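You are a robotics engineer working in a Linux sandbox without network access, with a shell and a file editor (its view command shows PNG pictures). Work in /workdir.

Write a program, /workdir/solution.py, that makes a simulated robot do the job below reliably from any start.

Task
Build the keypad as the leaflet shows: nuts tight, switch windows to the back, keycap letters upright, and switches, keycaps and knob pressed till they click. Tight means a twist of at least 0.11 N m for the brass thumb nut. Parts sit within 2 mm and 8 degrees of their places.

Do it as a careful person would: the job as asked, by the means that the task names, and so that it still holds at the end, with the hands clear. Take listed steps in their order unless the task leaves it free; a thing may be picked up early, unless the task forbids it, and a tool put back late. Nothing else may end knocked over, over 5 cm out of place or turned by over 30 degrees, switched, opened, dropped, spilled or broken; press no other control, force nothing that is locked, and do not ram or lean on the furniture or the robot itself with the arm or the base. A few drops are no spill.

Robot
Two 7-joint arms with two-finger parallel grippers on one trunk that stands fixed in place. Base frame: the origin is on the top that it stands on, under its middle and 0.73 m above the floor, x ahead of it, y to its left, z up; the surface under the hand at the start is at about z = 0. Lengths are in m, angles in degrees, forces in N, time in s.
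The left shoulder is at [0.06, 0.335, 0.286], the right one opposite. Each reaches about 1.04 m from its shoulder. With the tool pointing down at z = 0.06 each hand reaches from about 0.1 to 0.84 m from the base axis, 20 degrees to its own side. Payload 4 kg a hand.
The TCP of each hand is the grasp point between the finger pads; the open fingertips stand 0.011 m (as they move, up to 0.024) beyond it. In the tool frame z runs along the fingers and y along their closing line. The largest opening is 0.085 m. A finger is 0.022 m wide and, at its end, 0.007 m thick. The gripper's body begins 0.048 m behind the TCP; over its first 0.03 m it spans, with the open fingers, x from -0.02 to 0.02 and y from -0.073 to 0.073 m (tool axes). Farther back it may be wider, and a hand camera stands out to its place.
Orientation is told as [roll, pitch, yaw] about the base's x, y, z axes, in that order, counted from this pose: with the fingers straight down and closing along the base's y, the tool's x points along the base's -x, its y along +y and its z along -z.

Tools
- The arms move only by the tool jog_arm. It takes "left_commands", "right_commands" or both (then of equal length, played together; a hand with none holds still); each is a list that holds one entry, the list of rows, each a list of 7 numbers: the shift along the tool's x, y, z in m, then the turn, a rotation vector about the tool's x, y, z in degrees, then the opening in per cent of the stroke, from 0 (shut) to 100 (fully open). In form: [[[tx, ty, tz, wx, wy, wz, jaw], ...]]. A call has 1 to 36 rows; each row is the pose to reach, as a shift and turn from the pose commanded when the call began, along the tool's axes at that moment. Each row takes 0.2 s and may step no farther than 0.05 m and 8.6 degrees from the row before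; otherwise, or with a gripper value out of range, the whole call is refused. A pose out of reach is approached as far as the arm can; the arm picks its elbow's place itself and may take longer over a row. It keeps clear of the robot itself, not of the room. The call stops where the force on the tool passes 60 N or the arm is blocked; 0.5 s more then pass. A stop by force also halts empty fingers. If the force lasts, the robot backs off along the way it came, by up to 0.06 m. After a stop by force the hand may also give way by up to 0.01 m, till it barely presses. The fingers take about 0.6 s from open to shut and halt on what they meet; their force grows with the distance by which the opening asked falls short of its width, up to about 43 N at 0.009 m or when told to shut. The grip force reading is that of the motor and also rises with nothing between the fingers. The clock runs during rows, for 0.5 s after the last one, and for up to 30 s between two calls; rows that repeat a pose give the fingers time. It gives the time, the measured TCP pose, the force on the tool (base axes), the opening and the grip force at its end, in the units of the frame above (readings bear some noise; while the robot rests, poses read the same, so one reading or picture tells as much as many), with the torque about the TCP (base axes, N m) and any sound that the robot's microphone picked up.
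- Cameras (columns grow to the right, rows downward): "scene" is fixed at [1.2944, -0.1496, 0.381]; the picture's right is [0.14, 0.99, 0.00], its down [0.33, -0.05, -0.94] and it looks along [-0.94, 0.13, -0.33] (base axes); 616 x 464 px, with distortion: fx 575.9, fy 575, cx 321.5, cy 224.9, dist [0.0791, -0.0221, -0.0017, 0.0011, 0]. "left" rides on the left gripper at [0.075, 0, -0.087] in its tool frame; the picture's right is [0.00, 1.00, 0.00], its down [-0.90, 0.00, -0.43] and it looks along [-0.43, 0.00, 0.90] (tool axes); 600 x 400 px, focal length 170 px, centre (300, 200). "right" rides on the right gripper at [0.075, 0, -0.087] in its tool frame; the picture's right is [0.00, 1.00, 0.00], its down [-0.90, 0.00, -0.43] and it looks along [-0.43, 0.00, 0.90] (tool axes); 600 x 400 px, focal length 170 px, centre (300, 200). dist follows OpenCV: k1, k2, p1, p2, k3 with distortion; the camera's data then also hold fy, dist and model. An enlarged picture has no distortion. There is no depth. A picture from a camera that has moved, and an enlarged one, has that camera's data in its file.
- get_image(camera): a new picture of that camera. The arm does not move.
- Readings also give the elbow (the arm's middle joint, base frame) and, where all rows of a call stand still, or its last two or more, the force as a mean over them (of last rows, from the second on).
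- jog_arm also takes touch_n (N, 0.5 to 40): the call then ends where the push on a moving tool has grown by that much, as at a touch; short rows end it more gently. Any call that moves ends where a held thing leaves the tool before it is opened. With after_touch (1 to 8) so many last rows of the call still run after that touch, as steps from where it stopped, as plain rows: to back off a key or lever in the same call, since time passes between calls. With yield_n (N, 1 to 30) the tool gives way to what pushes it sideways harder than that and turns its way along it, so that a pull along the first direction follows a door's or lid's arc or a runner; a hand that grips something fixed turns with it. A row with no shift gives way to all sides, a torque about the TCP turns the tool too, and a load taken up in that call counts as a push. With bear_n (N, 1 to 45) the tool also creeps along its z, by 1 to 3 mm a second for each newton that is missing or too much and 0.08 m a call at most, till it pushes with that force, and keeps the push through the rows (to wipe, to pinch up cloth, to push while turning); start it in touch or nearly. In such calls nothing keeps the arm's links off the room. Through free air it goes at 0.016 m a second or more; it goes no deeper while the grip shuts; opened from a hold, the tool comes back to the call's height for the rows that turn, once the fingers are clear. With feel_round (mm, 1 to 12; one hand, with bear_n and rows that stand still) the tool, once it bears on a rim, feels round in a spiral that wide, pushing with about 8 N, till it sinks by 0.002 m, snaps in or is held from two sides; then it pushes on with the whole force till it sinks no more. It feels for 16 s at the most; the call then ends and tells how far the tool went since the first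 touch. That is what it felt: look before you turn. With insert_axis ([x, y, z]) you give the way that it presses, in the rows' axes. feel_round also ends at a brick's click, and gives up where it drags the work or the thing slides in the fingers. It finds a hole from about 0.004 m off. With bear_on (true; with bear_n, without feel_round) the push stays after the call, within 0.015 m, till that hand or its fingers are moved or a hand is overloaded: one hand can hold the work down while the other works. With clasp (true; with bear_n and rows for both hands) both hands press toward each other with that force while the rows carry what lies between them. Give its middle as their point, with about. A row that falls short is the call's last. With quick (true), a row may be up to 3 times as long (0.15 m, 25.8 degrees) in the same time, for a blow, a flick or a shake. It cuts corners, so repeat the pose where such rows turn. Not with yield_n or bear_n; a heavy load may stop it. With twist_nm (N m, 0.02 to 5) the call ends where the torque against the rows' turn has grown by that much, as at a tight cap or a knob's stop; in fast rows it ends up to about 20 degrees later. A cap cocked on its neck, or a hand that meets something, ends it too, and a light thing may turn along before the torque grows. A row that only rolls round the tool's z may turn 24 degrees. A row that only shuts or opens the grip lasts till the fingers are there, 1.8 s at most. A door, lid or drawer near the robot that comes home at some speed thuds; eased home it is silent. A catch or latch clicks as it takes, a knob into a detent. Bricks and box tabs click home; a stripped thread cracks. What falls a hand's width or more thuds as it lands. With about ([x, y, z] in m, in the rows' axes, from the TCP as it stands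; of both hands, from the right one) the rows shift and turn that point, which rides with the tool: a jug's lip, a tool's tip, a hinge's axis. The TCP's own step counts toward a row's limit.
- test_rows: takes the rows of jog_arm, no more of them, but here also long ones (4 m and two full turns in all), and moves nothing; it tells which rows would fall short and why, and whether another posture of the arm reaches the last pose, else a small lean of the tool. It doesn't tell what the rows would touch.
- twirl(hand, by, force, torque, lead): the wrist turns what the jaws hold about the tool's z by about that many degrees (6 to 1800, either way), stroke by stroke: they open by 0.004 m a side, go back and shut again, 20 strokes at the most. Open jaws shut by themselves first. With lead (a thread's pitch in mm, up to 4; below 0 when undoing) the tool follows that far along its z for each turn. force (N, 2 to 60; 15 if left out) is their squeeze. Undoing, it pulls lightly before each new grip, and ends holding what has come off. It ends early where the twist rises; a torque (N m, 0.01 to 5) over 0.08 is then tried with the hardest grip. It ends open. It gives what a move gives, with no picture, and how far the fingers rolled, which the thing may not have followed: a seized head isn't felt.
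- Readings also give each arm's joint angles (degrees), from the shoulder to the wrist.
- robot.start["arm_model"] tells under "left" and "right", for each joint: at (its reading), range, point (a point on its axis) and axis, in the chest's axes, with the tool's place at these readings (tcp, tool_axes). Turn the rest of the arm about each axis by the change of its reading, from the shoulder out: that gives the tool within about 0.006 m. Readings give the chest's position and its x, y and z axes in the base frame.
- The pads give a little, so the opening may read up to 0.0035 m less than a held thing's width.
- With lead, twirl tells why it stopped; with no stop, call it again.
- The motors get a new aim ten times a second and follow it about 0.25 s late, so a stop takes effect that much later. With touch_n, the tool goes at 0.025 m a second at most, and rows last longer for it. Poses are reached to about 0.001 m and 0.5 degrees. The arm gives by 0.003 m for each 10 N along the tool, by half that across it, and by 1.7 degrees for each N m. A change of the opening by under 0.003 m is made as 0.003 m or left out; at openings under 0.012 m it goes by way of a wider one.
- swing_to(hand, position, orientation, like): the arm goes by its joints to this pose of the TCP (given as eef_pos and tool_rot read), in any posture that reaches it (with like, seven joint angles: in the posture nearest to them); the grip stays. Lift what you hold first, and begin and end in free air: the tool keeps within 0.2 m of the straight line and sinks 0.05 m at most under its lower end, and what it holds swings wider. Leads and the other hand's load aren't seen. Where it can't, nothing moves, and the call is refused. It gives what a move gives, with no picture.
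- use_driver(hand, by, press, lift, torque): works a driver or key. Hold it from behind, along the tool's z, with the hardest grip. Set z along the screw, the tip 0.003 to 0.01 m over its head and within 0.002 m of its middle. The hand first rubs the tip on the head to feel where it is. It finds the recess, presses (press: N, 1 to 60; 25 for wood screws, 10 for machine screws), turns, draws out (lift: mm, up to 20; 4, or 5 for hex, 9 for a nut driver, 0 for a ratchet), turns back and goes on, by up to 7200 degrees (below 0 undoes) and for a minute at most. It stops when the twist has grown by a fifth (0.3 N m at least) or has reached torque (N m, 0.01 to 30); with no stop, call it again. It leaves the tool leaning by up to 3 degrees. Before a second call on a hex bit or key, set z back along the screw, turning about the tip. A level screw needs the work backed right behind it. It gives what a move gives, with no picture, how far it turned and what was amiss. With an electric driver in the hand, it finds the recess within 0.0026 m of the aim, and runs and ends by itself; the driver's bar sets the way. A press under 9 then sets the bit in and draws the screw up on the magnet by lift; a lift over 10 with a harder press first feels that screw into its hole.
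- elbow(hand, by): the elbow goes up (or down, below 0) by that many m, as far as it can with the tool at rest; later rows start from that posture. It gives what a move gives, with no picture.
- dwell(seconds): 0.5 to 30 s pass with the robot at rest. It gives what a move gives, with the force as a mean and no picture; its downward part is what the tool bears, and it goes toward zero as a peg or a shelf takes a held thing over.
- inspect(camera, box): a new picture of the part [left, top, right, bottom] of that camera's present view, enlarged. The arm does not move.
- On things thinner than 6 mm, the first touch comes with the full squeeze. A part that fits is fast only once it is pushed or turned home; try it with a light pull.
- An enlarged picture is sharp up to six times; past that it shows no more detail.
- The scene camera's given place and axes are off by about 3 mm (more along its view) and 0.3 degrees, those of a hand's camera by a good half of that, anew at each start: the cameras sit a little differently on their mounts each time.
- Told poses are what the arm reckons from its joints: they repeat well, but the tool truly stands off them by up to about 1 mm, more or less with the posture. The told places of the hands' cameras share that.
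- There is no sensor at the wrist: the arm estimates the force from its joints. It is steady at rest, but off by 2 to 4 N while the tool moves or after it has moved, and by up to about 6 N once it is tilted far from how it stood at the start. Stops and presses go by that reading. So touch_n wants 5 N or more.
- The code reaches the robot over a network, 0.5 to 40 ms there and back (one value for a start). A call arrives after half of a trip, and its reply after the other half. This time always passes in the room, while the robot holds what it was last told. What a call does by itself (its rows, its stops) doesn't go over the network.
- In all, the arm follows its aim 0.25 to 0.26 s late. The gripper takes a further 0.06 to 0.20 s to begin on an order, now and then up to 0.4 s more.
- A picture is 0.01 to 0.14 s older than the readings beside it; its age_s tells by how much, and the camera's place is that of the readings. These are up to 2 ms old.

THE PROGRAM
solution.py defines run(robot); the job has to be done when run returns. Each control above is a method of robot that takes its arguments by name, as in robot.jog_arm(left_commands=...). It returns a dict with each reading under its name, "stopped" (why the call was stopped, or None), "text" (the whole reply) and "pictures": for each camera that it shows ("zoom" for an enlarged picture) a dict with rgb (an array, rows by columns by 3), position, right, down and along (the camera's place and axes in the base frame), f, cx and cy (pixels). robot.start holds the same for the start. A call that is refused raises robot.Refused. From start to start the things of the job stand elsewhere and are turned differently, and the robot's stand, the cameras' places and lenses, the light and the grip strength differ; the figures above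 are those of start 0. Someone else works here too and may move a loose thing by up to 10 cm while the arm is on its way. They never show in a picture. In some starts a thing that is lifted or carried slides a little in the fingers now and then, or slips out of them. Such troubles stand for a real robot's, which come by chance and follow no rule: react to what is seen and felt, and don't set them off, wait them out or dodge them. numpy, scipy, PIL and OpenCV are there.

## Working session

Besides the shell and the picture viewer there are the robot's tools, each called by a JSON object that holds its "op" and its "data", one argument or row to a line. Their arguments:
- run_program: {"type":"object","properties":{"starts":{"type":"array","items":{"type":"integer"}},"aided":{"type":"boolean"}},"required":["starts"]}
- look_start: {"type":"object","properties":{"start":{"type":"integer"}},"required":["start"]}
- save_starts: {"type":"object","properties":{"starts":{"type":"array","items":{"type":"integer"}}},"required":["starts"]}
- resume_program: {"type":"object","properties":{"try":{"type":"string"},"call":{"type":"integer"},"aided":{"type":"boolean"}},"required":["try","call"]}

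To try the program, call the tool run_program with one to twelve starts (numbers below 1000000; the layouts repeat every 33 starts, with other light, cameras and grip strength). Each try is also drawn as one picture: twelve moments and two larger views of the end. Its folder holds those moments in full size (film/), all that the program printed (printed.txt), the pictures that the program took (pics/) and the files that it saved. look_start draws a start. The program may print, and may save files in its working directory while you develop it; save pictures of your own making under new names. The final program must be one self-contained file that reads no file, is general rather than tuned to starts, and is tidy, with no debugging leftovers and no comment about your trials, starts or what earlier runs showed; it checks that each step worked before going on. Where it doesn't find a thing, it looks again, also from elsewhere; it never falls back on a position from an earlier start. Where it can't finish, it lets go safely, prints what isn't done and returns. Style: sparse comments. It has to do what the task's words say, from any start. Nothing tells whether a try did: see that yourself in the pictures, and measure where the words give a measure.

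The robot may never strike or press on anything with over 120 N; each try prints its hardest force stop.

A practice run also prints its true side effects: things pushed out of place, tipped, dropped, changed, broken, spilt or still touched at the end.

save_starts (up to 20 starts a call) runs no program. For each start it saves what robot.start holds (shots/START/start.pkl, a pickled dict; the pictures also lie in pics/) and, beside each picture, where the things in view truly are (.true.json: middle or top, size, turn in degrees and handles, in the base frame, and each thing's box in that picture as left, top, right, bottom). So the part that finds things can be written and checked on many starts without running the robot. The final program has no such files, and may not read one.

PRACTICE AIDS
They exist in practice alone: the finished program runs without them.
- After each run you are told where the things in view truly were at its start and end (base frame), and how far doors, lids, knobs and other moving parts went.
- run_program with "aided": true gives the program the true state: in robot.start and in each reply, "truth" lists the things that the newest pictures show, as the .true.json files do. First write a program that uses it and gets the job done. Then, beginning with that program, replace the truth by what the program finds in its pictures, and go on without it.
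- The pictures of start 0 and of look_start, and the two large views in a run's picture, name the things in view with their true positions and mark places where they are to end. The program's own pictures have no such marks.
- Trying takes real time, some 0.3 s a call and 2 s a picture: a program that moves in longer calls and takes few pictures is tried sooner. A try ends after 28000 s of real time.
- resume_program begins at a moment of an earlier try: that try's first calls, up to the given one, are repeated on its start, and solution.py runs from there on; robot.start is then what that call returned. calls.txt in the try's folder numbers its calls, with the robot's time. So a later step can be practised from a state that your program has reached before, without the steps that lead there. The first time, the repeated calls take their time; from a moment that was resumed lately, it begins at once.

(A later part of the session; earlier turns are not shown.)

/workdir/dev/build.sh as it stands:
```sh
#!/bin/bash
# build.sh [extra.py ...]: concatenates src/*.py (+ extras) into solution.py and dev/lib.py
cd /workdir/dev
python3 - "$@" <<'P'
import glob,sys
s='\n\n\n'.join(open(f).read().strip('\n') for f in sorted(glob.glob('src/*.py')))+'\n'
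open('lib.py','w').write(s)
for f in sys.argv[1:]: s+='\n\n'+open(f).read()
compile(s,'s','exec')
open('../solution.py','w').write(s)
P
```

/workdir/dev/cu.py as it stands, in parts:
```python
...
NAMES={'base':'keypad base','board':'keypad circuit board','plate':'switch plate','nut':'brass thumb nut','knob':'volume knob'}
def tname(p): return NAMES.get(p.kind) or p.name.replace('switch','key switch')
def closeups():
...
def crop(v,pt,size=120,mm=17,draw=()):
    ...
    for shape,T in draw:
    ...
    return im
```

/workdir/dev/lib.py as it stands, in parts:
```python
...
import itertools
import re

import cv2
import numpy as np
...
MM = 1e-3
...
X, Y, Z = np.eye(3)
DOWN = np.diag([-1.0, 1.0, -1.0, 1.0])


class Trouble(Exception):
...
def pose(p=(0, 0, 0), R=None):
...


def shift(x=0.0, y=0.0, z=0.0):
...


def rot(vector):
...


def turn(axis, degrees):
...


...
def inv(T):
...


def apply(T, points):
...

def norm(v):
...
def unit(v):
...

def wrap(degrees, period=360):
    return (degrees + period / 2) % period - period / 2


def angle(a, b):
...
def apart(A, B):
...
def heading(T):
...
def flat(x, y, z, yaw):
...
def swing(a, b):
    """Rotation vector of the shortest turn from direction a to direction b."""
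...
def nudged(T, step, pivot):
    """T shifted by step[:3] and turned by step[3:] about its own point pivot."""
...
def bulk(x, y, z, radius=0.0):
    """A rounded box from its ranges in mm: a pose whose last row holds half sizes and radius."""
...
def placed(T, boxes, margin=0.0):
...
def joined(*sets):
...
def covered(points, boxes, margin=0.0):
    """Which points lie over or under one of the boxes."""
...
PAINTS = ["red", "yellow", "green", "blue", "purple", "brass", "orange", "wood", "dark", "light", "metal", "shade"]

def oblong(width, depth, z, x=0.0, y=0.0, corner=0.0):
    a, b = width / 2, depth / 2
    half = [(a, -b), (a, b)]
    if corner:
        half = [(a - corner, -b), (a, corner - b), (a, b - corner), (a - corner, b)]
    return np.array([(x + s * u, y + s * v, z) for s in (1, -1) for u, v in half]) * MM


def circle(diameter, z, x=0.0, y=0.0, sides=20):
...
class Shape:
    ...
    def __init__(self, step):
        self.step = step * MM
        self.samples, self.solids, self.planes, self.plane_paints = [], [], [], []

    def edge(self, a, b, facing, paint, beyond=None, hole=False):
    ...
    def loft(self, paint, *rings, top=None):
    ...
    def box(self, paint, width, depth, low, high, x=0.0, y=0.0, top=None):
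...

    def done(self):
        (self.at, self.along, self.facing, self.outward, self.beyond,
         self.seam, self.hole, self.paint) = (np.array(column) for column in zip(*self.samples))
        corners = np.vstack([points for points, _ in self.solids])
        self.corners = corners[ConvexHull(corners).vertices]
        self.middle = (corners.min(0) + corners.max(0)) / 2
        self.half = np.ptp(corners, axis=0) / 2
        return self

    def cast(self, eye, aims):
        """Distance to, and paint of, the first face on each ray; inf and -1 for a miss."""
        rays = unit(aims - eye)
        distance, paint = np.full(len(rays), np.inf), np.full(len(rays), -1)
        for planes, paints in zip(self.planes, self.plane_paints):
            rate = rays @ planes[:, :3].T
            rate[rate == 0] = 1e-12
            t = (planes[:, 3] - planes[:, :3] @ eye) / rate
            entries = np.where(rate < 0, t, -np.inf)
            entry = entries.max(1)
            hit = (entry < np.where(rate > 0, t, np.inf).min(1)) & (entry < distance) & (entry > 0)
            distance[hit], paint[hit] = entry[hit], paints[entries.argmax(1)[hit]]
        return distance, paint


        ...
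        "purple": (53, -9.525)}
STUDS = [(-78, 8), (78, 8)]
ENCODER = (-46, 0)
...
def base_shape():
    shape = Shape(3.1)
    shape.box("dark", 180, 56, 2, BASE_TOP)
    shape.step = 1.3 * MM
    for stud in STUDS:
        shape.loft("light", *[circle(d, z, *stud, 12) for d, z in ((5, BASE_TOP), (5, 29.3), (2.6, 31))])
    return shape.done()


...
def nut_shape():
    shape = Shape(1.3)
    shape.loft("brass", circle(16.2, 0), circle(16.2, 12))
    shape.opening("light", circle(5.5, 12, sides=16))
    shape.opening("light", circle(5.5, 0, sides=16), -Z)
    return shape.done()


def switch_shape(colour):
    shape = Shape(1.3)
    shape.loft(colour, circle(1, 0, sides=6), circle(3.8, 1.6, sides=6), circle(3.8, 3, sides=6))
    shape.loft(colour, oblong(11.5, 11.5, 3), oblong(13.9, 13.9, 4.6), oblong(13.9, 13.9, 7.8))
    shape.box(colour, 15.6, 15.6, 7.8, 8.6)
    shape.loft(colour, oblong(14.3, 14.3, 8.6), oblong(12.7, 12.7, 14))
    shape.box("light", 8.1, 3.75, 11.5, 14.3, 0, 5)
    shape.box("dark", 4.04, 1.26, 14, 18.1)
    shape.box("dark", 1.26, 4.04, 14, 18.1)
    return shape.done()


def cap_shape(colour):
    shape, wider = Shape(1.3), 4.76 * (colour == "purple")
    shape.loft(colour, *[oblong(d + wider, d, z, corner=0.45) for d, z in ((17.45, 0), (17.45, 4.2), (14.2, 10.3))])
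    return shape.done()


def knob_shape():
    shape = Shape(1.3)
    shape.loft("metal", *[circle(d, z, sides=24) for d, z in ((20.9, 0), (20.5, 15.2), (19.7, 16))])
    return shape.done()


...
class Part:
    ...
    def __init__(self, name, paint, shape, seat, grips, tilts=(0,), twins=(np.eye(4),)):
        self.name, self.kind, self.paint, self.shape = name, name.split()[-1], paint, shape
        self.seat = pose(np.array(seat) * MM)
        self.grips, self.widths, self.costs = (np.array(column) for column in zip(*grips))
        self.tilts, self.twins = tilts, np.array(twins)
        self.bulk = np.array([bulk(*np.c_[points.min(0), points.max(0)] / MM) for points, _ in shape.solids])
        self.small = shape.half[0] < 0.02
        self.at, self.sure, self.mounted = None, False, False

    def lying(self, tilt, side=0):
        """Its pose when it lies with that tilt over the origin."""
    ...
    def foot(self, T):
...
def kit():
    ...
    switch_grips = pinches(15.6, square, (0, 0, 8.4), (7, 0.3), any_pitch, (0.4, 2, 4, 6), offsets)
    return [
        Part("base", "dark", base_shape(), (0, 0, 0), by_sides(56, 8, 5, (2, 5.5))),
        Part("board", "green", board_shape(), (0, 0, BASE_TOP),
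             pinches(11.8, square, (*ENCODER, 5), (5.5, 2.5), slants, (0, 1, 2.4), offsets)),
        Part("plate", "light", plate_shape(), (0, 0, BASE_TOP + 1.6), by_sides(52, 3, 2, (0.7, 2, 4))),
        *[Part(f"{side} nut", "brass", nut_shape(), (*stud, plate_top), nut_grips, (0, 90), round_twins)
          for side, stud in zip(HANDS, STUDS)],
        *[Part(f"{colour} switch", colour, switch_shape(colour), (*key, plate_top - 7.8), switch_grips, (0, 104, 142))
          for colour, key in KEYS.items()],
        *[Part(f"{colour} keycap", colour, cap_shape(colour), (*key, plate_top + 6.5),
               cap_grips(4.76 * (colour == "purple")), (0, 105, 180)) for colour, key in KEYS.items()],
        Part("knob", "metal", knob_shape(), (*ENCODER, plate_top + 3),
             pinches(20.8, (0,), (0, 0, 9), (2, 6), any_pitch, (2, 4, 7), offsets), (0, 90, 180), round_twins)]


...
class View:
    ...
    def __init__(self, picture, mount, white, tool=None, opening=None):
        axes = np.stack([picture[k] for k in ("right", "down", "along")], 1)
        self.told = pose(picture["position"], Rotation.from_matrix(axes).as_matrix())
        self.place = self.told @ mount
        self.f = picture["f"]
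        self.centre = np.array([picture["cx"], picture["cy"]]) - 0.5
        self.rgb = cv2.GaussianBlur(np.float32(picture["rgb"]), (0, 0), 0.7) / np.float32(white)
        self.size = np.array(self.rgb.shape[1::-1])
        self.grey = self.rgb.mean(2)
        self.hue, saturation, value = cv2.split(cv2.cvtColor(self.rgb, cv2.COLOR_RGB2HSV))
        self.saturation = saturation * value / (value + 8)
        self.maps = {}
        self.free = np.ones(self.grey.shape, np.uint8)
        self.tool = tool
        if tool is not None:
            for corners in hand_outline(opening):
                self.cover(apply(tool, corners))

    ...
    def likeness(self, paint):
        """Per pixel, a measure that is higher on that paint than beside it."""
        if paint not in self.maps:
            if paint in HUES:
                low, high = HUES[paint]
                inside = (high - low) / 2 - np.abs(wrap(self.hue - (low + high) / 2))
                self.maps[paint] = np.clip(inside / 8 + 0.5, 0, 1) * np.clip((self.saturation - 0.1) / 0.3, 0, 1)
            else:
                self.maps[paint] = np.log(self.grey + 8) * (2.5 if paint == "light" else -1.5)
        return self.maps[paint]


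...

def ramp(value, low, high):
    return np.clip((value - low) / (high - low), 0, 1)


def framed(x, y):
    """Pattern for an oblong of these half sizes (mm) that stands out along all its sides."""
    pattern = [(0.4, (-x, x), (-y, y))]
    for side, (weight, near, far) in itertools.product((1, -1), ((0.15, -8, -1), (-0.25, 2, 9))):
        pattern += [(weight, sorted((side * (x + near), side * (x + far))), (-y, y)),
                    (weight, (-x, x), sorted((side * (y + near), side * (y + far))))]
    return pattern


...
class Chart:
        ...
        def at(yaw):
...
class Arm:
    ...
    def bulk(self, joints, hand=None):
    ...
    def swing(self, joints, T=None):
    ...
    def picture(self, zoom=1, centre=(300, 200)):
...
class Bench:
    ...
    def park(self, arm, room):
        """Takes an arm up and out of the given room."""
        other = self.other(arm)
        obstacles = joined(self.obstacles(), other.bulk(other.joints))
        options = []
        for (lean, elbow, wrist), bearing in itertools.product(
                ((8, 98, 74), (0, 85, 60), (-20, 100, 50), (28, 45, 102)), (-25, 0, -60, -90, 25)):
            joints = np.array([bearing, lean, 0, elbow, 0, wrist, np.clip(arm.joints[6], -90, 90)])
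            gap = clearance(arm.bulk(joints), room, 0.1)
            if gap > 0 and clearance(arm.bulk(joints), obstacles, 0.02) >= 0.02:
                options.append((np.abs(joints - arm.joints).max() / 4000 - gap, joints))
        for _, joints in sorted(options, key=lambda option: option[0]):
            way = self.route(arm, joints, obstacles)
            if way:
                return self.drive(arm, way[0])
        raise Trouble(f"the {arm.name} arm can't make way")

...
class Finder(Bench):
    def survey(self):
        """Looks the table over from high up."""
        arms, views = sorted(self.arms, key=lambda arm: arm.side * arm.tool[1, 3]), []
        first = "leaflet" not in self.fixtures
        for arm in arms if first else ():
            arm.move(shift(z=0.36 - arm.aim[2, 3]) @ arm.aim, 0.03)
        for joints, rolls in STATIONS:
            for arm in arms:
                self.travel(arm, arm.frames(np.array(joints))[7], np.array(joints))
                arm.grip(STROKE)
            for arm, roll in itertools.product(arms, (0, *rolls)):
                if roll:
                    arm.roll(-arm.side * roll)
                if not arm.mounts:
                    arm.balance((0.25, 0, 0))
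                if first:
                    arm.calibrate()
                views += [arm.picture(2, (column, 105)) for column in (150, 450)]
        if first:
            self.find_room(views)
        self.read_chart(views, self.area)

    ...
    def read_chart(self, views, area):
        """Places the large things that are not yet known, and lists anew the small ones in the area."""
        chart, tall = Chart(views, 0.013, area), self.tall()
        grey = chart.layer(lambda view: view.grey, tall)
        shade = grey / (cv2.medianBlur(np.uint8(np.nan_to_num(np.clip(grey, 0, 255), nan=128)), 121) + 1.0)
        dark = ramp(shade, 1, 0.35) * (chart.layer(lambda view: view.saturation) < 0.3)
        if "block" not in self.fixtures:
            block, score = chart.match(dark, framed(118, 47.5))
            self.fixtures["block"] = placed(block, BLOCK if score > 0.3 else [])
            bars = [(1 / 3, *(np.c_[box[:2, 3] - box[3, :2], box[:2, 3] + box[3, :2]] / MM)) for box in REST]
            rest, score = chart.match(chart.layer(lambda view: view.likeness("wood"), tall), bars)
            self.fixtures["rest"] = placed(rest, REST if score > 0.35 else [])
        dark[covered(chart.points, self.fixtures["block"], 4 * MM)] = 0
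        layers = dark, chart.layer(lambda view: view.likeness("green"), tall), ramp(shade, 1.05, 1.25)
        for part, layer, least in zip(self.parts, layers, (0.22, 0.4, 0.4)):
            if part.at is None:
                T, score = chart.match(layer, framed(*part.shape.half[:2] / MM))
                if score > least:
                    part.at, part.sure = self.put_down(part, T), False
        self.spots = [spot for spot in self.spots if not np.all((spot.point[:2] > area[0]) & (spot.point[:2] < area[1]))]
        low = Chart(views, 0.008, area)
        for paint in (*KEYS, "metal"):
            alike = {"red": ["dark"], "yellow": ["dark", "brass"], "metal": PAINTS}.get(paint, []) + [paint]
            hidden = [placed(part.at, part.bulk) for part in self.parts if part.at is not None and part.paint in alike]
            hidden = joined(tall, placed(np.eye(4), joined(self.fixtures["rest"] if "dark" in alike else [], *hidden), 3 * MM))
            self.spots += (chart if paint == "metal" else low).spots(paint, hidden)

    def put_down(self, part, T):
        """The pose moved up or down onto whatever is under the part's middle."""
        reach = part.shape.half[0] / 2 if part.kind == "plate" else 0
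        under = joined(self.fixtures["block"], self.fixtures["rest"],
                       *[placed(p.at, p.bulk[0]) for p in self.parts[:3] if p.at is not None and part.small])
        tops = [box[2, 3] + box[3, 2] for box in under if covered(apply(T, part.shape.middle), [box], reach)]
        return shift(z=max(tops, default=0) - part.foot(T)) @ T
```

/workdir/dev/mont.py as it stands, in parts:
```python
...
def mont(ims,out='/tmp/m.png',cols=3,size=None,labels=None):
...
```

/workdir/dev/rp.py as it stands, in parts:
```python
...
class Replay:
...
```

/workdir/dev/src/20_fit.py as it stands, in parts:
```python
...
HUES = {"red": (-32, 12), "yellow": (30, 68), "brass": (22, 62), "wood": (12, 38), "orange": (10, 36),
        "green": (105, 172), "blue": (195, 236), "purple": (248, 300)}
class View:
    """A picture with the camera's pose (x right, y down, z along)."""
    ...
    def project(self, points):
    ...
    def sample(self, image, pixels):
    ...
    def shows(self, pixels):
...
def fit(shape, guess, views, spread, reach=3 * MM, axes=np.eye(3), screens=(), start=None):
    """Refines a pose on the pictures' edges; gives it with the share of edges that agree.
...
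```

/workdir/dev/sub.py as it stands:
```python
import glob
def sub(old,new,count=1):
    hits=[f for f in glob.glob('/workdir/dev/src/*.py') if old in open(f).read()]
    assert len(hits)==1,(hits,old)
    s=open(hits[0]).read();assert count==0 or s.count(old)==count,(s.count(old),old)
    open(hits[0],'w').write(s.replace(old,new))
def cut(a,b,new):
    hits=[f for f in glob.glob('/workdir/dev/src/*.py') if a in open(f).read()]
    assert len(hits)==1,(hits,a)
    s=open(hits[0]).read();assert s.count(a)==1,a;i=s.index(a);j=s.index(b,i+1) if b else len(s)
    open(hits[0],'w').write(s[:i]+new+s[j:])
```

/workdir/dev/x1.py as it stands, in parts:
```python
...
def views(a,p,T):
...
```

View /tmp/m.png

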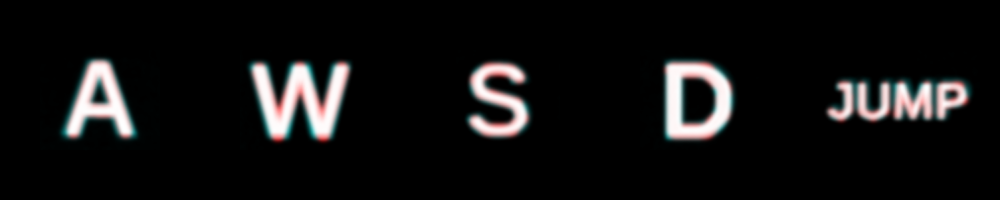

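```bash
cd /workdir/dev && python3 - <<'E'
from sub import *
sub("self.samples, self.solids, self.planes, self.plane_paints = [], [], [], []","self.samples, self.solids, self.planes, self.plane_paints, self.marks = [], [], [], [], []")
sub("    def done(self):",'''    def mark(self, paint, z, width, strokes):
        """Strokes (in tenths of a mm) on the top face or, at z = 0, on the underside."""
        ink = np.zeros(FACE.shape[:2], np.uint8)
        lines = [np.int32(np.reshape(stroke, (-1, 2)) * 24 + 2400) for stroke in strokes]
        ink = cv2.GaussianBlur(np.float32(cv2.polylines(ink, lines, False, 1, round(width * 1.5), shift=4)), (0, 0), 3)
        self.marks.append((z * MM, ink, PAINTS.index(paint)))
        facing, inward = Z if z else -Z, np.dstack([*np.gradient(ink)[::-1], 0 * ink])
        for contour in cv2.findContours(np.uint8(ink > 0.5), cv2.RETR_LIST, cv2.CHAIN_APPROX_NONE)[0]:
            for u, v in contour[::15, 0]:
                point, along = FACE[v, u] + z * MM * Z, unit(np.cross(inward[v, u], facing)) * 0.1 * MM
                self.edge(point - along, point + along, facing, paint, hole=True)

    def done(self):''')
sub("""        return distance, paint
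""","""        hits = eye + rays * np.minimum(distance, 9)[:, None]
        for z, ink, mark in self.marks:
            u, v = np.int32(np.clip(hits[:, :2] / MM * 15 + 150.5, 0, 300)).T
            paint[(np.abs(hits[:, 2] - z) < 1e-6) & (ink[v, u] > 0.5)] = mark
        return distance, paint
""")
sub("\n\ndef oblong(","FACE = np.dstack(np.meshgrid(*[np.linspace(-10, 10, 301) * MM] * 2, 0))\n\n\ndef oblong(")
sub("STUDS = [",'''LETTERS = {"green": (13.3, [(-27, -31, -5, 33, 4, 33, 26, -31), (-16, -10, 20, -11)]),
           "yellow": (12.3, [(19, 23, 10, 30, -12, 31, -24, 20, -19, 7, 17, -4, 22, -18, 12, -30, -13, -30, -25, -21)]),
           "blue": (14, [(-26, 31, -26, -31, 7, -31, 23, -14, 24, 13, 6, 30, -28, 30)]),
           "red": (13.3, [(-41, 30, -22, -33, 0, 31, 23, -33, 42, 31)]),
           "purple": (8, [(-59, 14, -52, 14, -51, -10, -59, -17, -69, -12), (-38, 14, -38, -12, -27, -17, -15, -11, -15, 14),
                          (-2, -15, 1, 15, 13, -15, 27, 15, 28, -15), (41, -15, 41, 13, 60, 14, 64, 0, 44, -5)])}
STUDS = [''')
cut("""    shape.loft("brass", circle(16.2, 0)""","    return shape.done()",'''    shape.loft("brass", circle(16.2, 0), circle(16.2, 12))
    shape.samples = [sample for sample in shape.samples if sample[0][2] > 8 * MM]
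    for z in (12, 0):
        shape.mark("dark", z, 54, [(0, 0, 0, 0)])
''')
sub("""(14.2, 10.3))])
""","""(14.2, 10.3))])
    shape.mark("dark" if colour == "yellow" else "light", 10.3, *LETTERS[colour])
    shape.mark("dark", 0, 20, [(-11, -11, 11, -11, 11, 11, -11, 11, -11, -11, 11, 11)])
""")
sub("""(19.7, 16))])
""","""(19.7, 16))])
    shape.mark("dark", 0, 62, [(0, 0, 0, 0)])
""")
sub("switch_grips, (0, 104, 142))","switch_grips, (0, 30, 104, 142))")
sub("self.at, self.sure, self.mounted = None, False, False","self.at, self.views, self.mounted = None, [], False")
sub("""                    part.at, part.sure = self.put_down(part, T), False
""","""                    T = fit(part.shape, self.put_down(part, T), views, (9, 9, 9, 15, 6, 6), 15 * MM, T[:3, :3])[0]
                    part.at, part.views = self.refine(part, T, views)[0], []
""")
cut("    def put_down(self, part, T):",None,'''    def levels(self, part, T, reach):
        """Heights of the things that the part may be lying on."""
        under = joined(self.fixtures["block"], self.fixtures["rest"],
                       *[placed(p.at, p.bulk[0]) for p in self.parts[:3] if p.at is not None and part.small])
        return [0] + [box[2, 3] + box[3, 2] for box in under if covered(apply(T, part.shape.middle), [box], reach)]

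    def put_down(self, part, T):
        return shift(z=max(self.levels(part, T, 0.045 * (part.kind == "plate"))) - part.foot(T)) @ T

    def refine(self, part, T, views):
        """Fits a loose part freely, then as lying squarely if that suits the pictures as well."""
        screens = [(p.shape, p.at) for p in self.parts if p is not part and p.at is not None and p.views
                   and norm(p.middle - T[:3, 3]) < p.shape.half[0] + part.shape.half[0] + 0.02]
        T, agreement = fit(part.shape, T, views, (6, 6, 8, 15, 15, 10), screens=screens)
        tip = min((swing(T[:3, :3] @ rest[2, :3], Z) for rest in part.rests), key=norm)
        square = nudged(T, np.r_[0, 0, 0, tip], part.shape.middle)
        drop = min((level - part.foot(square) for level in self.levels(part, T, part.shape.half[0])), key=abs)
        if np.degrees(norm(tip)) < (6 if part.small else 2.5) and abs(drop) < 5 * MM:
            tight = (4, 4, 0.1, 0.03, 0.03, 5)
            square, as_square = fit(part.shape, shift(z=drop) @ square, views, tight, screens=screens)
            if as_square > agreement - 0.15:
                return square, as_square
        return T, agreement

    def identify(self, candidates, point, view):
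        """Which of the parts lies near the point, and how; None if none does."""
        patch, found = Patch(view, point, candidates[0].paint), []
        for upright in (True, False):
            for part in candidates:
                rests = part.rests[:1] if upright else part.rests[1:] + [part.lying(tilt, side) for tilt in (35, 70) for side in part.sides]
                level = max(self.levels(part, pose(point), 0))
                guesses = [flat(*point[:2], level, yaw) @ rest for rest in rests
                           for yaw in range(0, 1 if len(part.twins) > 1 and abs(rest[2, 2]) > 0.99 else 360, 18)]
                for T in patch.likeliest(part.shape, guesses, 2 if upright else 8):
                    T, agreement = self.refine(part, T, [view])
                    area, share = patch.rate(part.shape, T)
                    found.append((area * agreement, min(agreement + 0.1, share), part, T))
            _, quality, part, T = max(found, key=lambda option: option[0])
            if quality > (0.8 if upright else 0.55):
                return part, read_letter(part, T, view)
        return None
''')
sub("        self.tilts, self.twins = tilts, np.array(twins)\n","""        self.twins, self.sides = np.array(twins), (0,) if len(twins) > 1 else (0, 90, 180, 270)
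        self.rests = [self.lying(tilt, side) for tilt in tilts for side in (self.sides if tilt % 180 else (0,))]
""")
open('src/20_fit.py','a').write('''

class Patch:
    """The paints in a picture around a point, to be compared with those of a shape."""

    def __init__(self, view, point, paint):
        self.view, self.eye, self.paint = view, view.place[:3, 3], paint
        self.grid = np.dstack(np.mgrid[-33:34, -33:34] * 0.8 * MM) @ rot(swing(Z, unit(point - self.eye)))[:, :2].T
        value, coloured = view.rgb.max(2), view.likeness(paint if paint in HUES else "red")
        near = view.project(point + self.grid)
        value = value / np.average(view.sample(value, near) + 1, weights=view.sample(coloured, near) ** 4 + 1e-9)
        dark = ramp(value, 0.65, 0.4)
        self.evidence = (2 * np.dstack([coloured, dark, (1 - coloured) * (1 - dark)]) - 1) * view.free[..., None]
        self.evidence = np.float32(self.evidence)

    def compare(self, shape, T):
        """What is seen around the shape's middle, and what should be seen there."""
        grid = apply(T, shape.middle) + self.grid
        inner = grid[14:-14, 14:-14]
        paints = shape.cast(apply(inv(T), self.eye), apply(inv(T), inner.reshape(-1, 3)))[1].reshape(inner.shape[:2])
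        dark, light = paints == PAINTS.index("dark"), paints == PAINTS.index("light")
        wanted = np.dstack([(paints >= 0) & ~dark & ~light, 2 * dark, 2 * light])
        return self.view.sample(self.evidence, self.view.project(grid)), np.float32(wanted)

    def likeliest(self, shape, guesses, count):
        if self.paint not in HUES:
            return guesses[::2] + guesses[-1:]
        scored = []
        for T in guesses:
            _, score, _, (u, v) = cv2.minMaxLoc(cv2.matchTemplate(*self.compare(shape, T), cv2.TM_CCORR))
            scored.append((score, pose(self.grid[v + 19, u + 19]) @ T))
        return [T for _, T in sorted(scored, key=lambda option: -option[0])[:count]]

    def rate(self, shape, T):
        """How much paint the shape accounts for, and what share of the shape is borne out."""
        if self.paint not in HUES:
            return 1, 1
        seen, wanted = self.compare(shape, T)
        votes = seen[14:-14, 14:-14] * wanted
        return votes.sum(), votes.sum() / max(np.abs(votes).sum(), 100)


def read_letter(part, T, view):
    """A keycap's pose, turned so that its letter is the way up that the picture shows."""
    if part.kind != "keycap" or angle(T[:3, 2], unit((view.place - T)[:3, 3])) > 65:
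        return T
    z, ink, paint = part.shape.marks[0]
    image = view.rgb.min(2) if PAINTS[paint] == "light" else -view.rgb.max(2)

    def likeness(S):
        face = view.sample(image, view.project(apply(S, FACE + z * MM * Z)))
        wide = 30 if part.paint == "purple" else 60
        return cv2.matchTemplate(face[67:-67, wide - 8:8 - wide], ink[75:-75, wide:-wide], cv2.TM_CCOEFF_NORMED).max()

    return max((T @ turn(Z, side) for side in part.sides[::1 + (part.paint == "purple")]), key=likeness)
''')
E
bash build.sh; cat > idt.py <<'E'
from cu import *
import time
from multiprocessing import Pool
D=[d for d in closeups() if d['name'] not in NAMES]
B=Finder(Replay('23_1'))
def one(d):
    B.fixtures=d['fx'];v=View(*d['args']);t=d['t'];t0=time.time()
    c=[p for p in B.parts[4:] if p.paint==d['name'] or (p.paint,d['name'])==('brass','yellow')][::-1]
    r=B.identify(c,d['pt'],v);t0=time.time()-t0
    if not r: return (d['k'],t['name'],'MISSED') if t else None
    p,T=r;ag=fit(p.shape,T,[v],[.01]*6)[1];sh=Patch(v,d['pt'],c[0].paint).rate(p.shape,T)[1];q='%.2f %.2f %.1fs'%(ag,sh,t0)
    if not t: return (d['k'],'FALSE',p.name,q)
    e=((apply(T,p.shape.middle)-t['centre'])/MM);dy=wrap(heading(T)-t['yaw'])*(len(p.twins)==1);ti=angle(T[:3,2],Z)
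    if tname(p)!=t['name'] or norm(e)>2 or abs(dy)>2 or t['tilt']>1 or ti>1 or min(ag+.1,sh)<.8: return (d['k'],t['name'],'as',p.kind,e,'dyaw %.0f tilt %.0f/%d foot %.1f'%(dy,ti,t['tilt'],p.foot(T)/MM),q)
for r in Pool(2).map(one,D):
    if r: print(*r)
E
time python3 idt.py
```

```text
1 green keycap as keycap [ 0.3  -0.39  0.15] dyaw -90 tilt 0/0 foot -0.0 0.75 0.85 0.2s
1 blue keycap as keycap [ 0.7  -0.11  0.15] dyaw -90 tilt 180/180 foot 0.0 0.98 0.98 1.9s
1 red keycap as keycap [0.16 0.05 0.15] dyaw 180 tilt 0/0 foot -0.0 0.67 0.66 0.2s
5 volume knob as knob [-2.04  1.24 -4.44] dyaw -0 tilt 6/0 foot -5.5 0.84 1.00 0.0s
5 green keycap as keycap [-0.77 -0.28  0.15] dyaw 180 tilt 0/0 foot -0.0 0.70 0.73 0.2s
5 red keycap as keycap [-0.46  0.59  0.15] dyaw -90 tilt 180/180 foot 0.0 0.99 0.97 1.9s
5 red keycap as knob [ -5.02 -18.13   5.49] dyaw 0 tilt 90/180 foot -0.0 0.51 1.00 0.5s
5 yellow keycap as keycap [ 0.19 -1.02  0.15] dyaw 90 tilt 0/0 foot -0.0 0.71 0.84 0.3s
5 blue keycap as keycap [0.73 0.09 0.15] dyaw 91 tilt 0/0 foot -0.0 0.62 0.86 0.3s
12 yellow keycap as keycap [-0.17 -0.78  0.15] dyaw 90 tilt 0/0 foot 14.0 0.74 0.83 0.2s
12 blue keycap as keycap [ 0.17 -1.02  0.15] dyaw 90 tilt 0/0 foot -0.0 0.72 0.87 0.2s
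13 blue key switch as switch [ 0.47 -0.69 -0.54] dyaw 0 tilt 104/103 foot -0.0 0.90 0.99 2.0s
13 purple keycap as keycap [ 0.8  -0.87  0.17] dyaw 1 tilt 4/0 foot -1.0 0.95 0.99 0.2s
13 green keycap as keycap [ 1.41 -0.65  0.15] dyaw 180 tilt 0/0 foot 0.0 0.70 0.75 0.2s
16 red keycap as keycap [ 0.14 -0.16  0.15] dyaw -180 tilt 0/0 foot -0.0 0.66 0.65 0.2s
16 green keycap as keycap [0.95 0.47 0.15] dyaw -90 tilt 0/0 foot 0.0 0.76 0.86 0.5s
16 brass thumb nut as nut [1.89 0.93 0.  ] dyaw -0 tilt 0/0 foot 0.0 1.00 0.93 0.2s
16 volume knob as knob [ 0.14  3.4  -6.43] dyaw 0 tilt 9/0 foot -8.0 0.74 1.00 0.0s
16 yellow keycap as keycap [-0.09 -0.83  0.15] dyaw -180 tilt 0/0 foot -0.0 0.85 0.91 0.2s
16 blue keycap as keycap [-0.18 -0.05  0.15] dyaw 91 tilt 0/0 foot 0.0 0.69 0.87 0.2s
20 red keycap as keycap [ 0.41 -0.38  0.15] dyaw -180 tilt 0/0 foot -0.0 0.68 0.68 0.2s
20 purple keycap as keycap [-0.32  0.24  0.15] dyaw 179 tilt 0/0 foot -0.0 0.66 0.85 0.2s
20 green keycap as keycap [0.39 0.   0.15] dyaw -180 tilt 0/0 foot -0.0 0.65 0.74 0.2s
20 yellow keycap as keycap [0.27 0.47 0.15] dyaw -90 tilt 0/0 foot -0.0 0.64 0.81 0.2s
20 purple key switch as switch [-0.16  0.4  -0.54] dyaw -0 tilt 104/103 foot -0.0 0.71 0.93 2.0s
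20 blue keycap as keycap [-0.13 -0.43  0.15] dyaw 90 tilt 0/0 foot 0.0 0.70 0.85 0.2s
20 volume knob as knob [-0.16  1.54 -3.78] dyaw -0 tilt 6/0 foot -4.8 0.86 1.00 0.0s
25 purple keycap as keycap [-1.01 -0.23 -0.08] dyaw 180 tilt 3/0 foot -0.9 0.61 0.85 0.2s
25 green keycap as keycap [-0.03  0.34  0.15] dyaw 180 tilt 0/0 foot -0.0 0.71 0.77 0.3s
26 brass thumb nut MISSED
26 blue key switch as switch [ 1.3   1.3  -4.13] dyaw -1 tilt 141/142 foot -4.5 0.95 0.97 1.8s
26 blue keycap as keycap [ 0.66 -0.15 -0.57] dyaw -90 tilt 3/0 foot -1.3 0.70 0.88 0.2s
28 brass thumb nut as nut [-0.02  0.3  -0.  ] dyaw 0 tilt 0/0 foot -0.0 0.93 0.80 2.7s
28 red keycap as keycap [-0.13  0.6   0.14] dyaw 180 tilt 0/0 foot -0.0 0.68 0.66 0.2s
28 red key switch as switch [-0.21  0.73  0.11] dyaw 0 tilt 30/30 foot -0.0 0.86 0.97 0.2s
28 purple keycap as keycap [-0.46 -0.08  1.78] dyaw -2 tilt 42/39 foot 1.4 0.81 0.95 2.0s
28 yellow keycap as keycap [-0.28  0.99  0.15] dyaw 90 tilt 0/0 foot -0.0 0.75 0.80 0.6s
28 green keycap as keycap [0.47 0.66 0.15] dyaw -180 tilt 0/0 foot -0.0 0.68 0.74 0.5s
29 blue key switch as switch [1.15 0.47 2.01] dyaw -178 tilt 145/142 foot 1.4 0.72 0.97 2.1s
29 red keycap as keycap [-0.09 -0.16  0.15] dyaw 180 tilt 0/0 foot -0.0 0.66 0.67 0.2s
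29 purple keycap as keycap [-0.43  0.7   0.15] dyaw 180 tilt 0/0 foot 14.0 0.65 0.87 0.2s
29 green keycap as keycap [-0.19 -0.41  0.15] dyaw -180 tilt 0/0 foot 0.0 0.63 0.72 0.2s
29 blue keycap as keycap [0.53 0.63 0.15] dyaw 90 tilt 0/0 foot 0.0 0.72 0.87 0.2s
29 yellow keycap as keycap [-0.51  0.75  0.15] dyaw 180 tilt 0/0 foot -0.0 0.91 0.95 0.2s
29 green key switch as switch [-0.83  0.38 -0.54] dyaw -0 tilt 104/103 foot -0.0 0.81 0.92 2.2s
29 brass thumb nut as nut [ 1.12  0.35 -0.  ] dyaw -0 tilt 0/0 foot -0.0 1.00 0.78 2.2s
real	0m47.759s
user	1m22.419s
sys	0m0.325s
```

```bash
cd /workdir/dev && python3 - <<'E'
from sub import *
sub("apply(S, FACE + z * MM * Z)","apply(S, FACE + z * Z)")
sub("(6 if part.small else 2.5) and abs(drop) < 5 * MM","(12 if part.small else 2.5) and -6 * MM < drop < 12 * MM")
sub("""            square, as_square = fit(part.shape, shift(z=drop) @ square, views, tight, screens=screens)
""","""            sight = unit((views[-1].place - T)[:3, 3])
            square, as_square = fit(part.shape, pose(drop * sight / sight[2]) @ square, views, tight, screens=screens)
""")
sub("min(agreement + 0.1, share)","min(agreement, share)")
sub("(0.8 if upright else 0.55)","(0.72 if upright else 0.56)")
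sub("""                    area, share = patch.rate(part.shape, T)
""","""                    lettered = read_letter(part, T, view)
                    if apart(lettered, T)[1] > 45:
                        T, agreement = self.refine(part, lettered, [view])
                    area, share = patch.rate(part.shape, T)
""")
sub("return part, read_letter(part, T, view)","return part, T")
E
bash build.sh; sed -i 's/min(ag+.1,sh)<.8/min(ag,sh)<.75/' idt.py; python3 idt.py;  rm -f /tmp/m.png; python3 - <<'E'
from cu import *
D=closeups()
sel=[d for d in D if d['t'] and ('nut' in d['t']['name'] and d['k'] in (26,13,20) or d['t']['tilt']>100 and 'switch' in d['t']['name'])]
mont([crop(View(*d['args']),np.array(d['t']['centre']),220,14) for d in sel],cols=6,labels=['%d t%d'%(d['k'],d['t']['tilt']) for d in sel])
E
```

```text
1 blue keycap as keycap [ 0.7  -0.11  0.15] dyaw -90 tilt 180/180 foot 0.0 0.98 0.98 3.8s
5 red keycap as keycap [-0.46  0.59  0.15] dyaw -90 tilt 180/180 foot 0.0 0.99 0.97 2.1s
5 red keycap MISSED
13 green key switch as switch [0.97 1.18 0.05] dyaw 0 tilt 0/0 foot 0.0 0.74 0.86 0.3s
13 yellow key switch as switch [ 1.01 -0.99  0.05] dyaw -0 tilt 0/0 foot 0.0 0.72 0.98 0.3s
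13 blue key switch as switch [ 0.47 -0.69 -0.54] dyaw 0 tilt 104/103 foot -0.0 0.90 0.99 2.3s
13 purple keycap as keycap [ 0.84 -0.89  0.07] dyaw 1 tilt 4/0 foot -1.1 0.96 0.99 0.4s
16 brass thumb nut as nut [1.89 0.93 0.  ] dyaw -0 tilt 0/0 foot 0.0 1.00 0.93 0.3s
20 purple key switch as switch [-0.16  0.4  -0.54] dyaw -0 tilt 104/103 foot -0.0 0.71 0.93 3.5s
25 purple keycap as keycap [-1.01 -0.23 -0.08] dyaw -0 tilt 3/0 foot -0.9 0.94 0.98 0.2s
26 brass thumb nut MISSED
26 blue key switch as switch [ 1.3   1.3  -4.13] dyaw -1 tilt 141/142 foot -4.5 0.95 0.97 2.2s
26 blue keycap as keycap [ 0.66 -0.15 -0.57] dyaw 0 tilt 3/0 foot -1.3 0.95 0.98 0.3s
28 red key switch as switch [-0.21  0.73  0.11] dyaw 0 tilt 30/30 foot -0.0 0.86 0.97 0.3s
28 purple keycap as keycap [-0.46 -0.08  1.78] dyaw -2 tilt 42/39 foot 1.4 0.81 0.95 3.7s
29 blue key switch as switch [1.15 0.47 2.01] dyaw -178 tilt 145/142 foot 1.4 0.72 0.97 2.3s
29 green key switch as switch [-0.82  0.39 -0.54] dyaw -0 tilt 104/103 foot -0.0 0.81 0.92 2.1s
```

View /tmp/m.png

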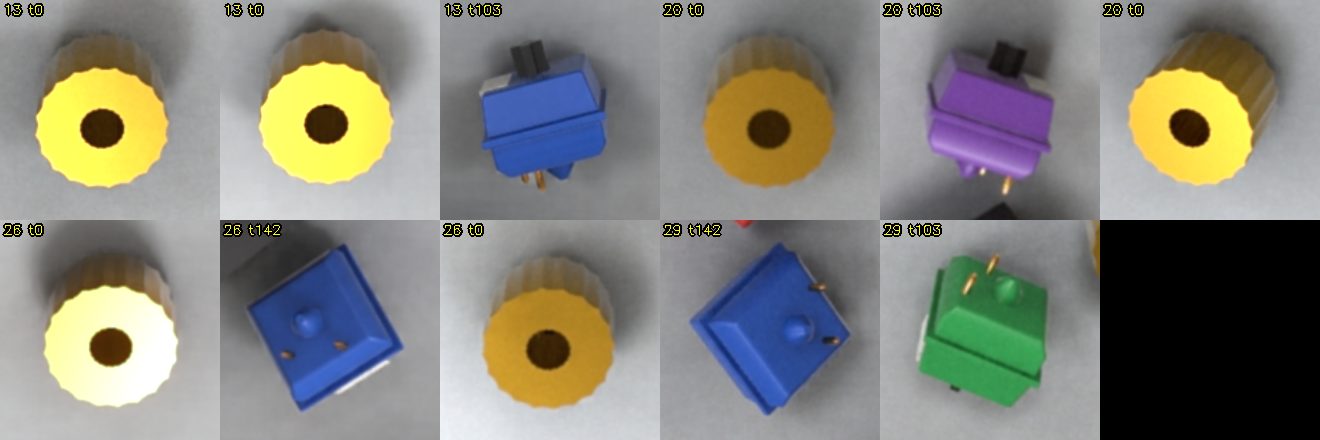

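```bash
cd /workdir/dev && python3 - <<'E'
from sub import *
sub("""    shape.box("light", 8.1""","""    for pin in ((-3.81, 2.54), (2.54, 5.08)):
        shape.box("light", 1, 1, 0, 3, *pin)
    shape.box("light", 8.1""")
sub("""        self.maps = {}
""","""        self.glare = ramp(np.float32(picture["rgb"][..., :2].min(2)), 235, 250)
        self.maps = {}
""")
sub("""np.clip(inside / 8 + 0.5, 0, 1) * np.clip((self.saturation - 0.1) / 0.3, 0, 1)
""","""np.maximum(ramp(inside, -4, 4) * ramp(self.saturation, 0.1, 0.4),
                                              self.glare * (paint == "brass"))
""")
cut("def ramp(","def framed(","")
sub("def wrap(",'''def ramp(value, low, high):
    return np.clip((value - low) / (high - low), 0, 1)


def wrap(''')
sub("@ square, views, tight, screens=screens)","@ square, views, tight, MM, screens=screens)")
cut("    def identify(self",None,'''    def identify(self, candidates, point, view):
        """Which of the small parts lies near the point, and how; None if none does."""
        def rated(part, T):
            T, agreement = self.refine(part, T, [view])
            area, share = patches[part].rate(part.shape, T)
            return area * agreement, min(agreement, share), part, T

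        patches, found = {part: Patch(view, point, part.paint) for part in candidates}, []
        for upright in (True, False):
            for part in candidates:
                level = max(self.levels(part, pose(point), 0))
                leaning = [part.lying(tilt, side) for tilt in (40, 70) for side in part.sides]
                guesses = [flat(*point[:2], level, yaw) @ rest for rest in (part.rests[:1] if upright else leaning + part.rests[1:])
                           for yaw in range(0, 1 if len(part.twins) > 1 and abs(rest[2, 2]) > 0.99 else 360, 18)]
                found += [rated(part, T) for T in patches[part].likeliest(part.shape, guesses, 2 if upright else 8)]
            *_, part, T = max(found, key=first)
            turned = [read_letter(part, T, view)] if part.kind == "keycap" else [T @ turn(Z, side) for side in part.sides]
            _, quality, part, T = max((rated(part, T) for T in turned), key=first)
            if quality > (0.7 if upright else 0.56):
                return part, T
        return None
''')
sub("import re\n","import re\nfrom operator import itemgetter\n")
sub("DOWN = np.diag([-1.0, 1.0, -1.0, 1.0])\n","DOWN = np.diag([-1.0, 1.0, -1.0, 1.0])\nfirst = itemgetter(0)\n")
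sub("sorted(options, key=lambda option: option[0])","sorted(options, key=first)",2)
sub("sorted(scored, key=lambda option: -option[0])[:count]","sorted(scored, key=first)[-count:]")
sub('''        first = "leaflet" not in self.fixtures
        for arm in arms if first else ():''','''        fresh = "leaflet" not in self.fixtures
        for arm in arms if fresh else ():''')
sub("                if first:\n","                if fresh:\n");sub("        if first:\n","        if fresh:\n")
E
bash build.sh; python3 idt.py; rm -f /tmp/m.png; cat > big.py <<'E'
from cu import *
D=[d for d in closeups() if d['name'] in NAMES];ims=[]
for k in [1,5,12,13,16,20,25,26,28,29]:
    B=Finder(Replay(f'23_{k}'));B.survey();print(k,len(B.spots),end=' ')
    for d in D:
        if d['k']!=k: continue
        p=[p for p in B.parts if p.name==d['name']][0];v=View(*d['args']);t=d['t']
        r=[B.refine(p,p.at@turn(Z,a),[v]) for a in (0,180)];T,ag=max(r,key=lambda x:x[1])
        c=apply(T,p.shape.middle)
        print('|',p.name,'%.2f %.2f'%(r[0][1],r[1][1]),np.round((c-t['centre'])/MM,1),'%.0f t%.0f/%d'%(wrap(heading(T)-t['yaw']),angle(T[:3,2],Z),t['tilt']),end=' ')
        if (k,p.name) in((29,'board'),(16,'board'),(1,'base'),(25,'base'),(28,'board'),(12,'plate')): ims.append(crop(v,c,500,105,[(p.shape,T)]))
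    print()
mont(ims,cols=3)
E
python3 big.py
```

```text
1 blue keycap as keycap [ 0.7  -0.11  0.15] dyaw -90 tilt 180/180 foot 0.0 0.98 0.98 2.4s
5 red keycap as keycap [-0.46  0.59  0.15] dyaw -90 tilt 180/180 foot 0.0 0.99 0.97 2.1s
5 red keycap as knob [ -5.27 -18.     7.66] dyaw 0 tilt 75/180 foot 0.4 0.58 1.00 0.4s
12 FALSE right nut 0.67 0.32 3.9s
13 green key switch as switch [0.96 1.21 0.05] dyaw 0 tilt 0/0 foot 0.0 0.72 0.86 0.3s
13 yellow key switch as switch [ 0.99 -1.    0.05] dyaw -0 tilt 0/0 foot 0.0 0.73 0.98 0.4s
13 blue key switch as switch [ 0.47 -0.69 -0.54] dyaw 0 tilt 104/103 foot -0.0 0.81 0.99 2.9s
13 purple keycap as keycap [ 0.81 -0.87  0.16] dyaw 1 tilt 4/0 foot -1.0 0.96 0.99 0.3s
16 FALSE right nut 0.62 -0.75 2.2s
16 brass thumb nut as nut [1.89 0.93 0.  ] dyaw -0 tilt 0/0 foot 0.0 1.00 0.93 0.2s
20 purple key switch as switch [-0.14  0.39 -0.54] dyaw -1 tilt 104/103 foot -0.0 0.70 0.92 2.5s
25 purple keycap as keycap [-0.98 -0.25  0.01] dyaw -0 tilt 3/0 foot -0.8 0.94 0.98 0.7s
26 brass thumb nut as nut [ 0.16 -0.39 -0.  ] dyaw 0 tilt 0/0 foot -0.0 0.95 -0.76 0.3s
26 blue key switch as switch [ 1.33  1.4  -4.36] dyaw -1 tilt 141/142 foot -4.7 0.85 0.96 3.0s
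26 blue keycap as keycap [ 0.65 -0.18 -0.51] dyaw -0 tilt 3/0 foot -1.3 0.95 0.98 0.6s
28 red key switch as switch [-0.21  0.73  0.11] dyaw 0 tilt 30/30 foot -0.0 0.85 0.97 0.8s
28 purple keycap as keycap [-0.46 -0.16  1.94] dyaw -2 tilt 42/39 foot 1.5 0.79 0.95 2.6s
28 FALSE right nut 0.81 -0.41 2.5s
29 blue key switch as switch [0.58 0.23 0.37] dyaw 0 tilt 142/142 foot -0.0 0.65 0.93 3.7s
29 green key switch as switch [-0.82  0.37 -0.54] dyaw -0 tilt 104/103 foot -0.0 0.72 0.95 3.4s
1 13 | base 0.38 0.47 [-7.9  0.  -2.4] -2 t4/0 | board 0.95 0.59 [0.4 0.3 0. ] -0 t0/0 | plate 1.00 0.67 [ 0.8 -0.1 -0.5] -0 t0/0 
5 14 | plate 0.65 1.00 [-0.7 -0.3 -0.5] 0 t0/0 | base 0.83 0.60 [-0.8 -0.3 -1.5] -0 t0/0 | board 0.98 0.58 [-0.9 -0.1  0. ] -0 t0/0 
12 14 | base 0.91 0.51 [-0.1  0.5 -0.7] 0 t1/0 | plate 0.65 1.00 [ 1.  -0.3 -0.5] 0 t0/0 | board 0.66 0.59 [-0.6  0.2 -0.2] 0 t14/13 
13 15 | base 0.49 0.78 [-0.7  0.6 -1.5] 0 t0/0 | plate 0.65 1.00 [ 1.2  0.  -0.5] -0 t0/0 | board 0.50 0.46 [-0.8 -0.4  0. ] -180 t0/0 
16 16 | board 0.41 0.44 [-16.8  -5.7   8.2] -180 t13/5 | plate 1.00 0.64 [-0.1 -0.6 -0.5] -0 t0/0 | base 0.67 0.93 [-0.2 -0.4 -1.5] 0 t0/0 
20 13 | board 0.59 0.95 [ 0.4 -0.6 -0. ] 0 t0/0 | base 0.50 0.90 [-0.2 -0.5  0.5] 0 t0/0 | plate 0.65 1.00 [-0.3 -0.4 -0.5] 0 t0/0 
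25 15 | plate 0.56 0.55 [-3.5 15.3 -0.5] 180 t0/0 | board 0.43 0.45 [ -0.5 -13.1   0. ] -180 t0/0 | base 0.60 0.82 [-0.5  0.6 -1.5] -0 t0/0 
26 13 | plate 0.66 1.00 [ 1.4 -0.8 -0.5] 0 t0/0 | base 0.51 0.69 [ 1.1 -0.9 -1.5] -0 t0/0 | board 0.95 0.59 [-0.1  0.2 -0. ] 0 t0/0 
28 14 | base 0.36 0.58 [-0.5 -0.7 -1.5] 0 t0/0 | plate 0.64 0.99 [-1.4  0.6 -0.5] 0 t0/0 | board 0.67 0.59 [ 0.2 -0.3  0.3] -0 t6/6 
29 12 | base 0.69 0.79 [ 0.4  1.4 -1.5] -0 t0/0 | board 0.58 0.88 [-0.4  0.2 -0.9] 0 t7/7 | plate 1.00 0.67 [-0.4  0.  -0.5] -0 t0/0 
```

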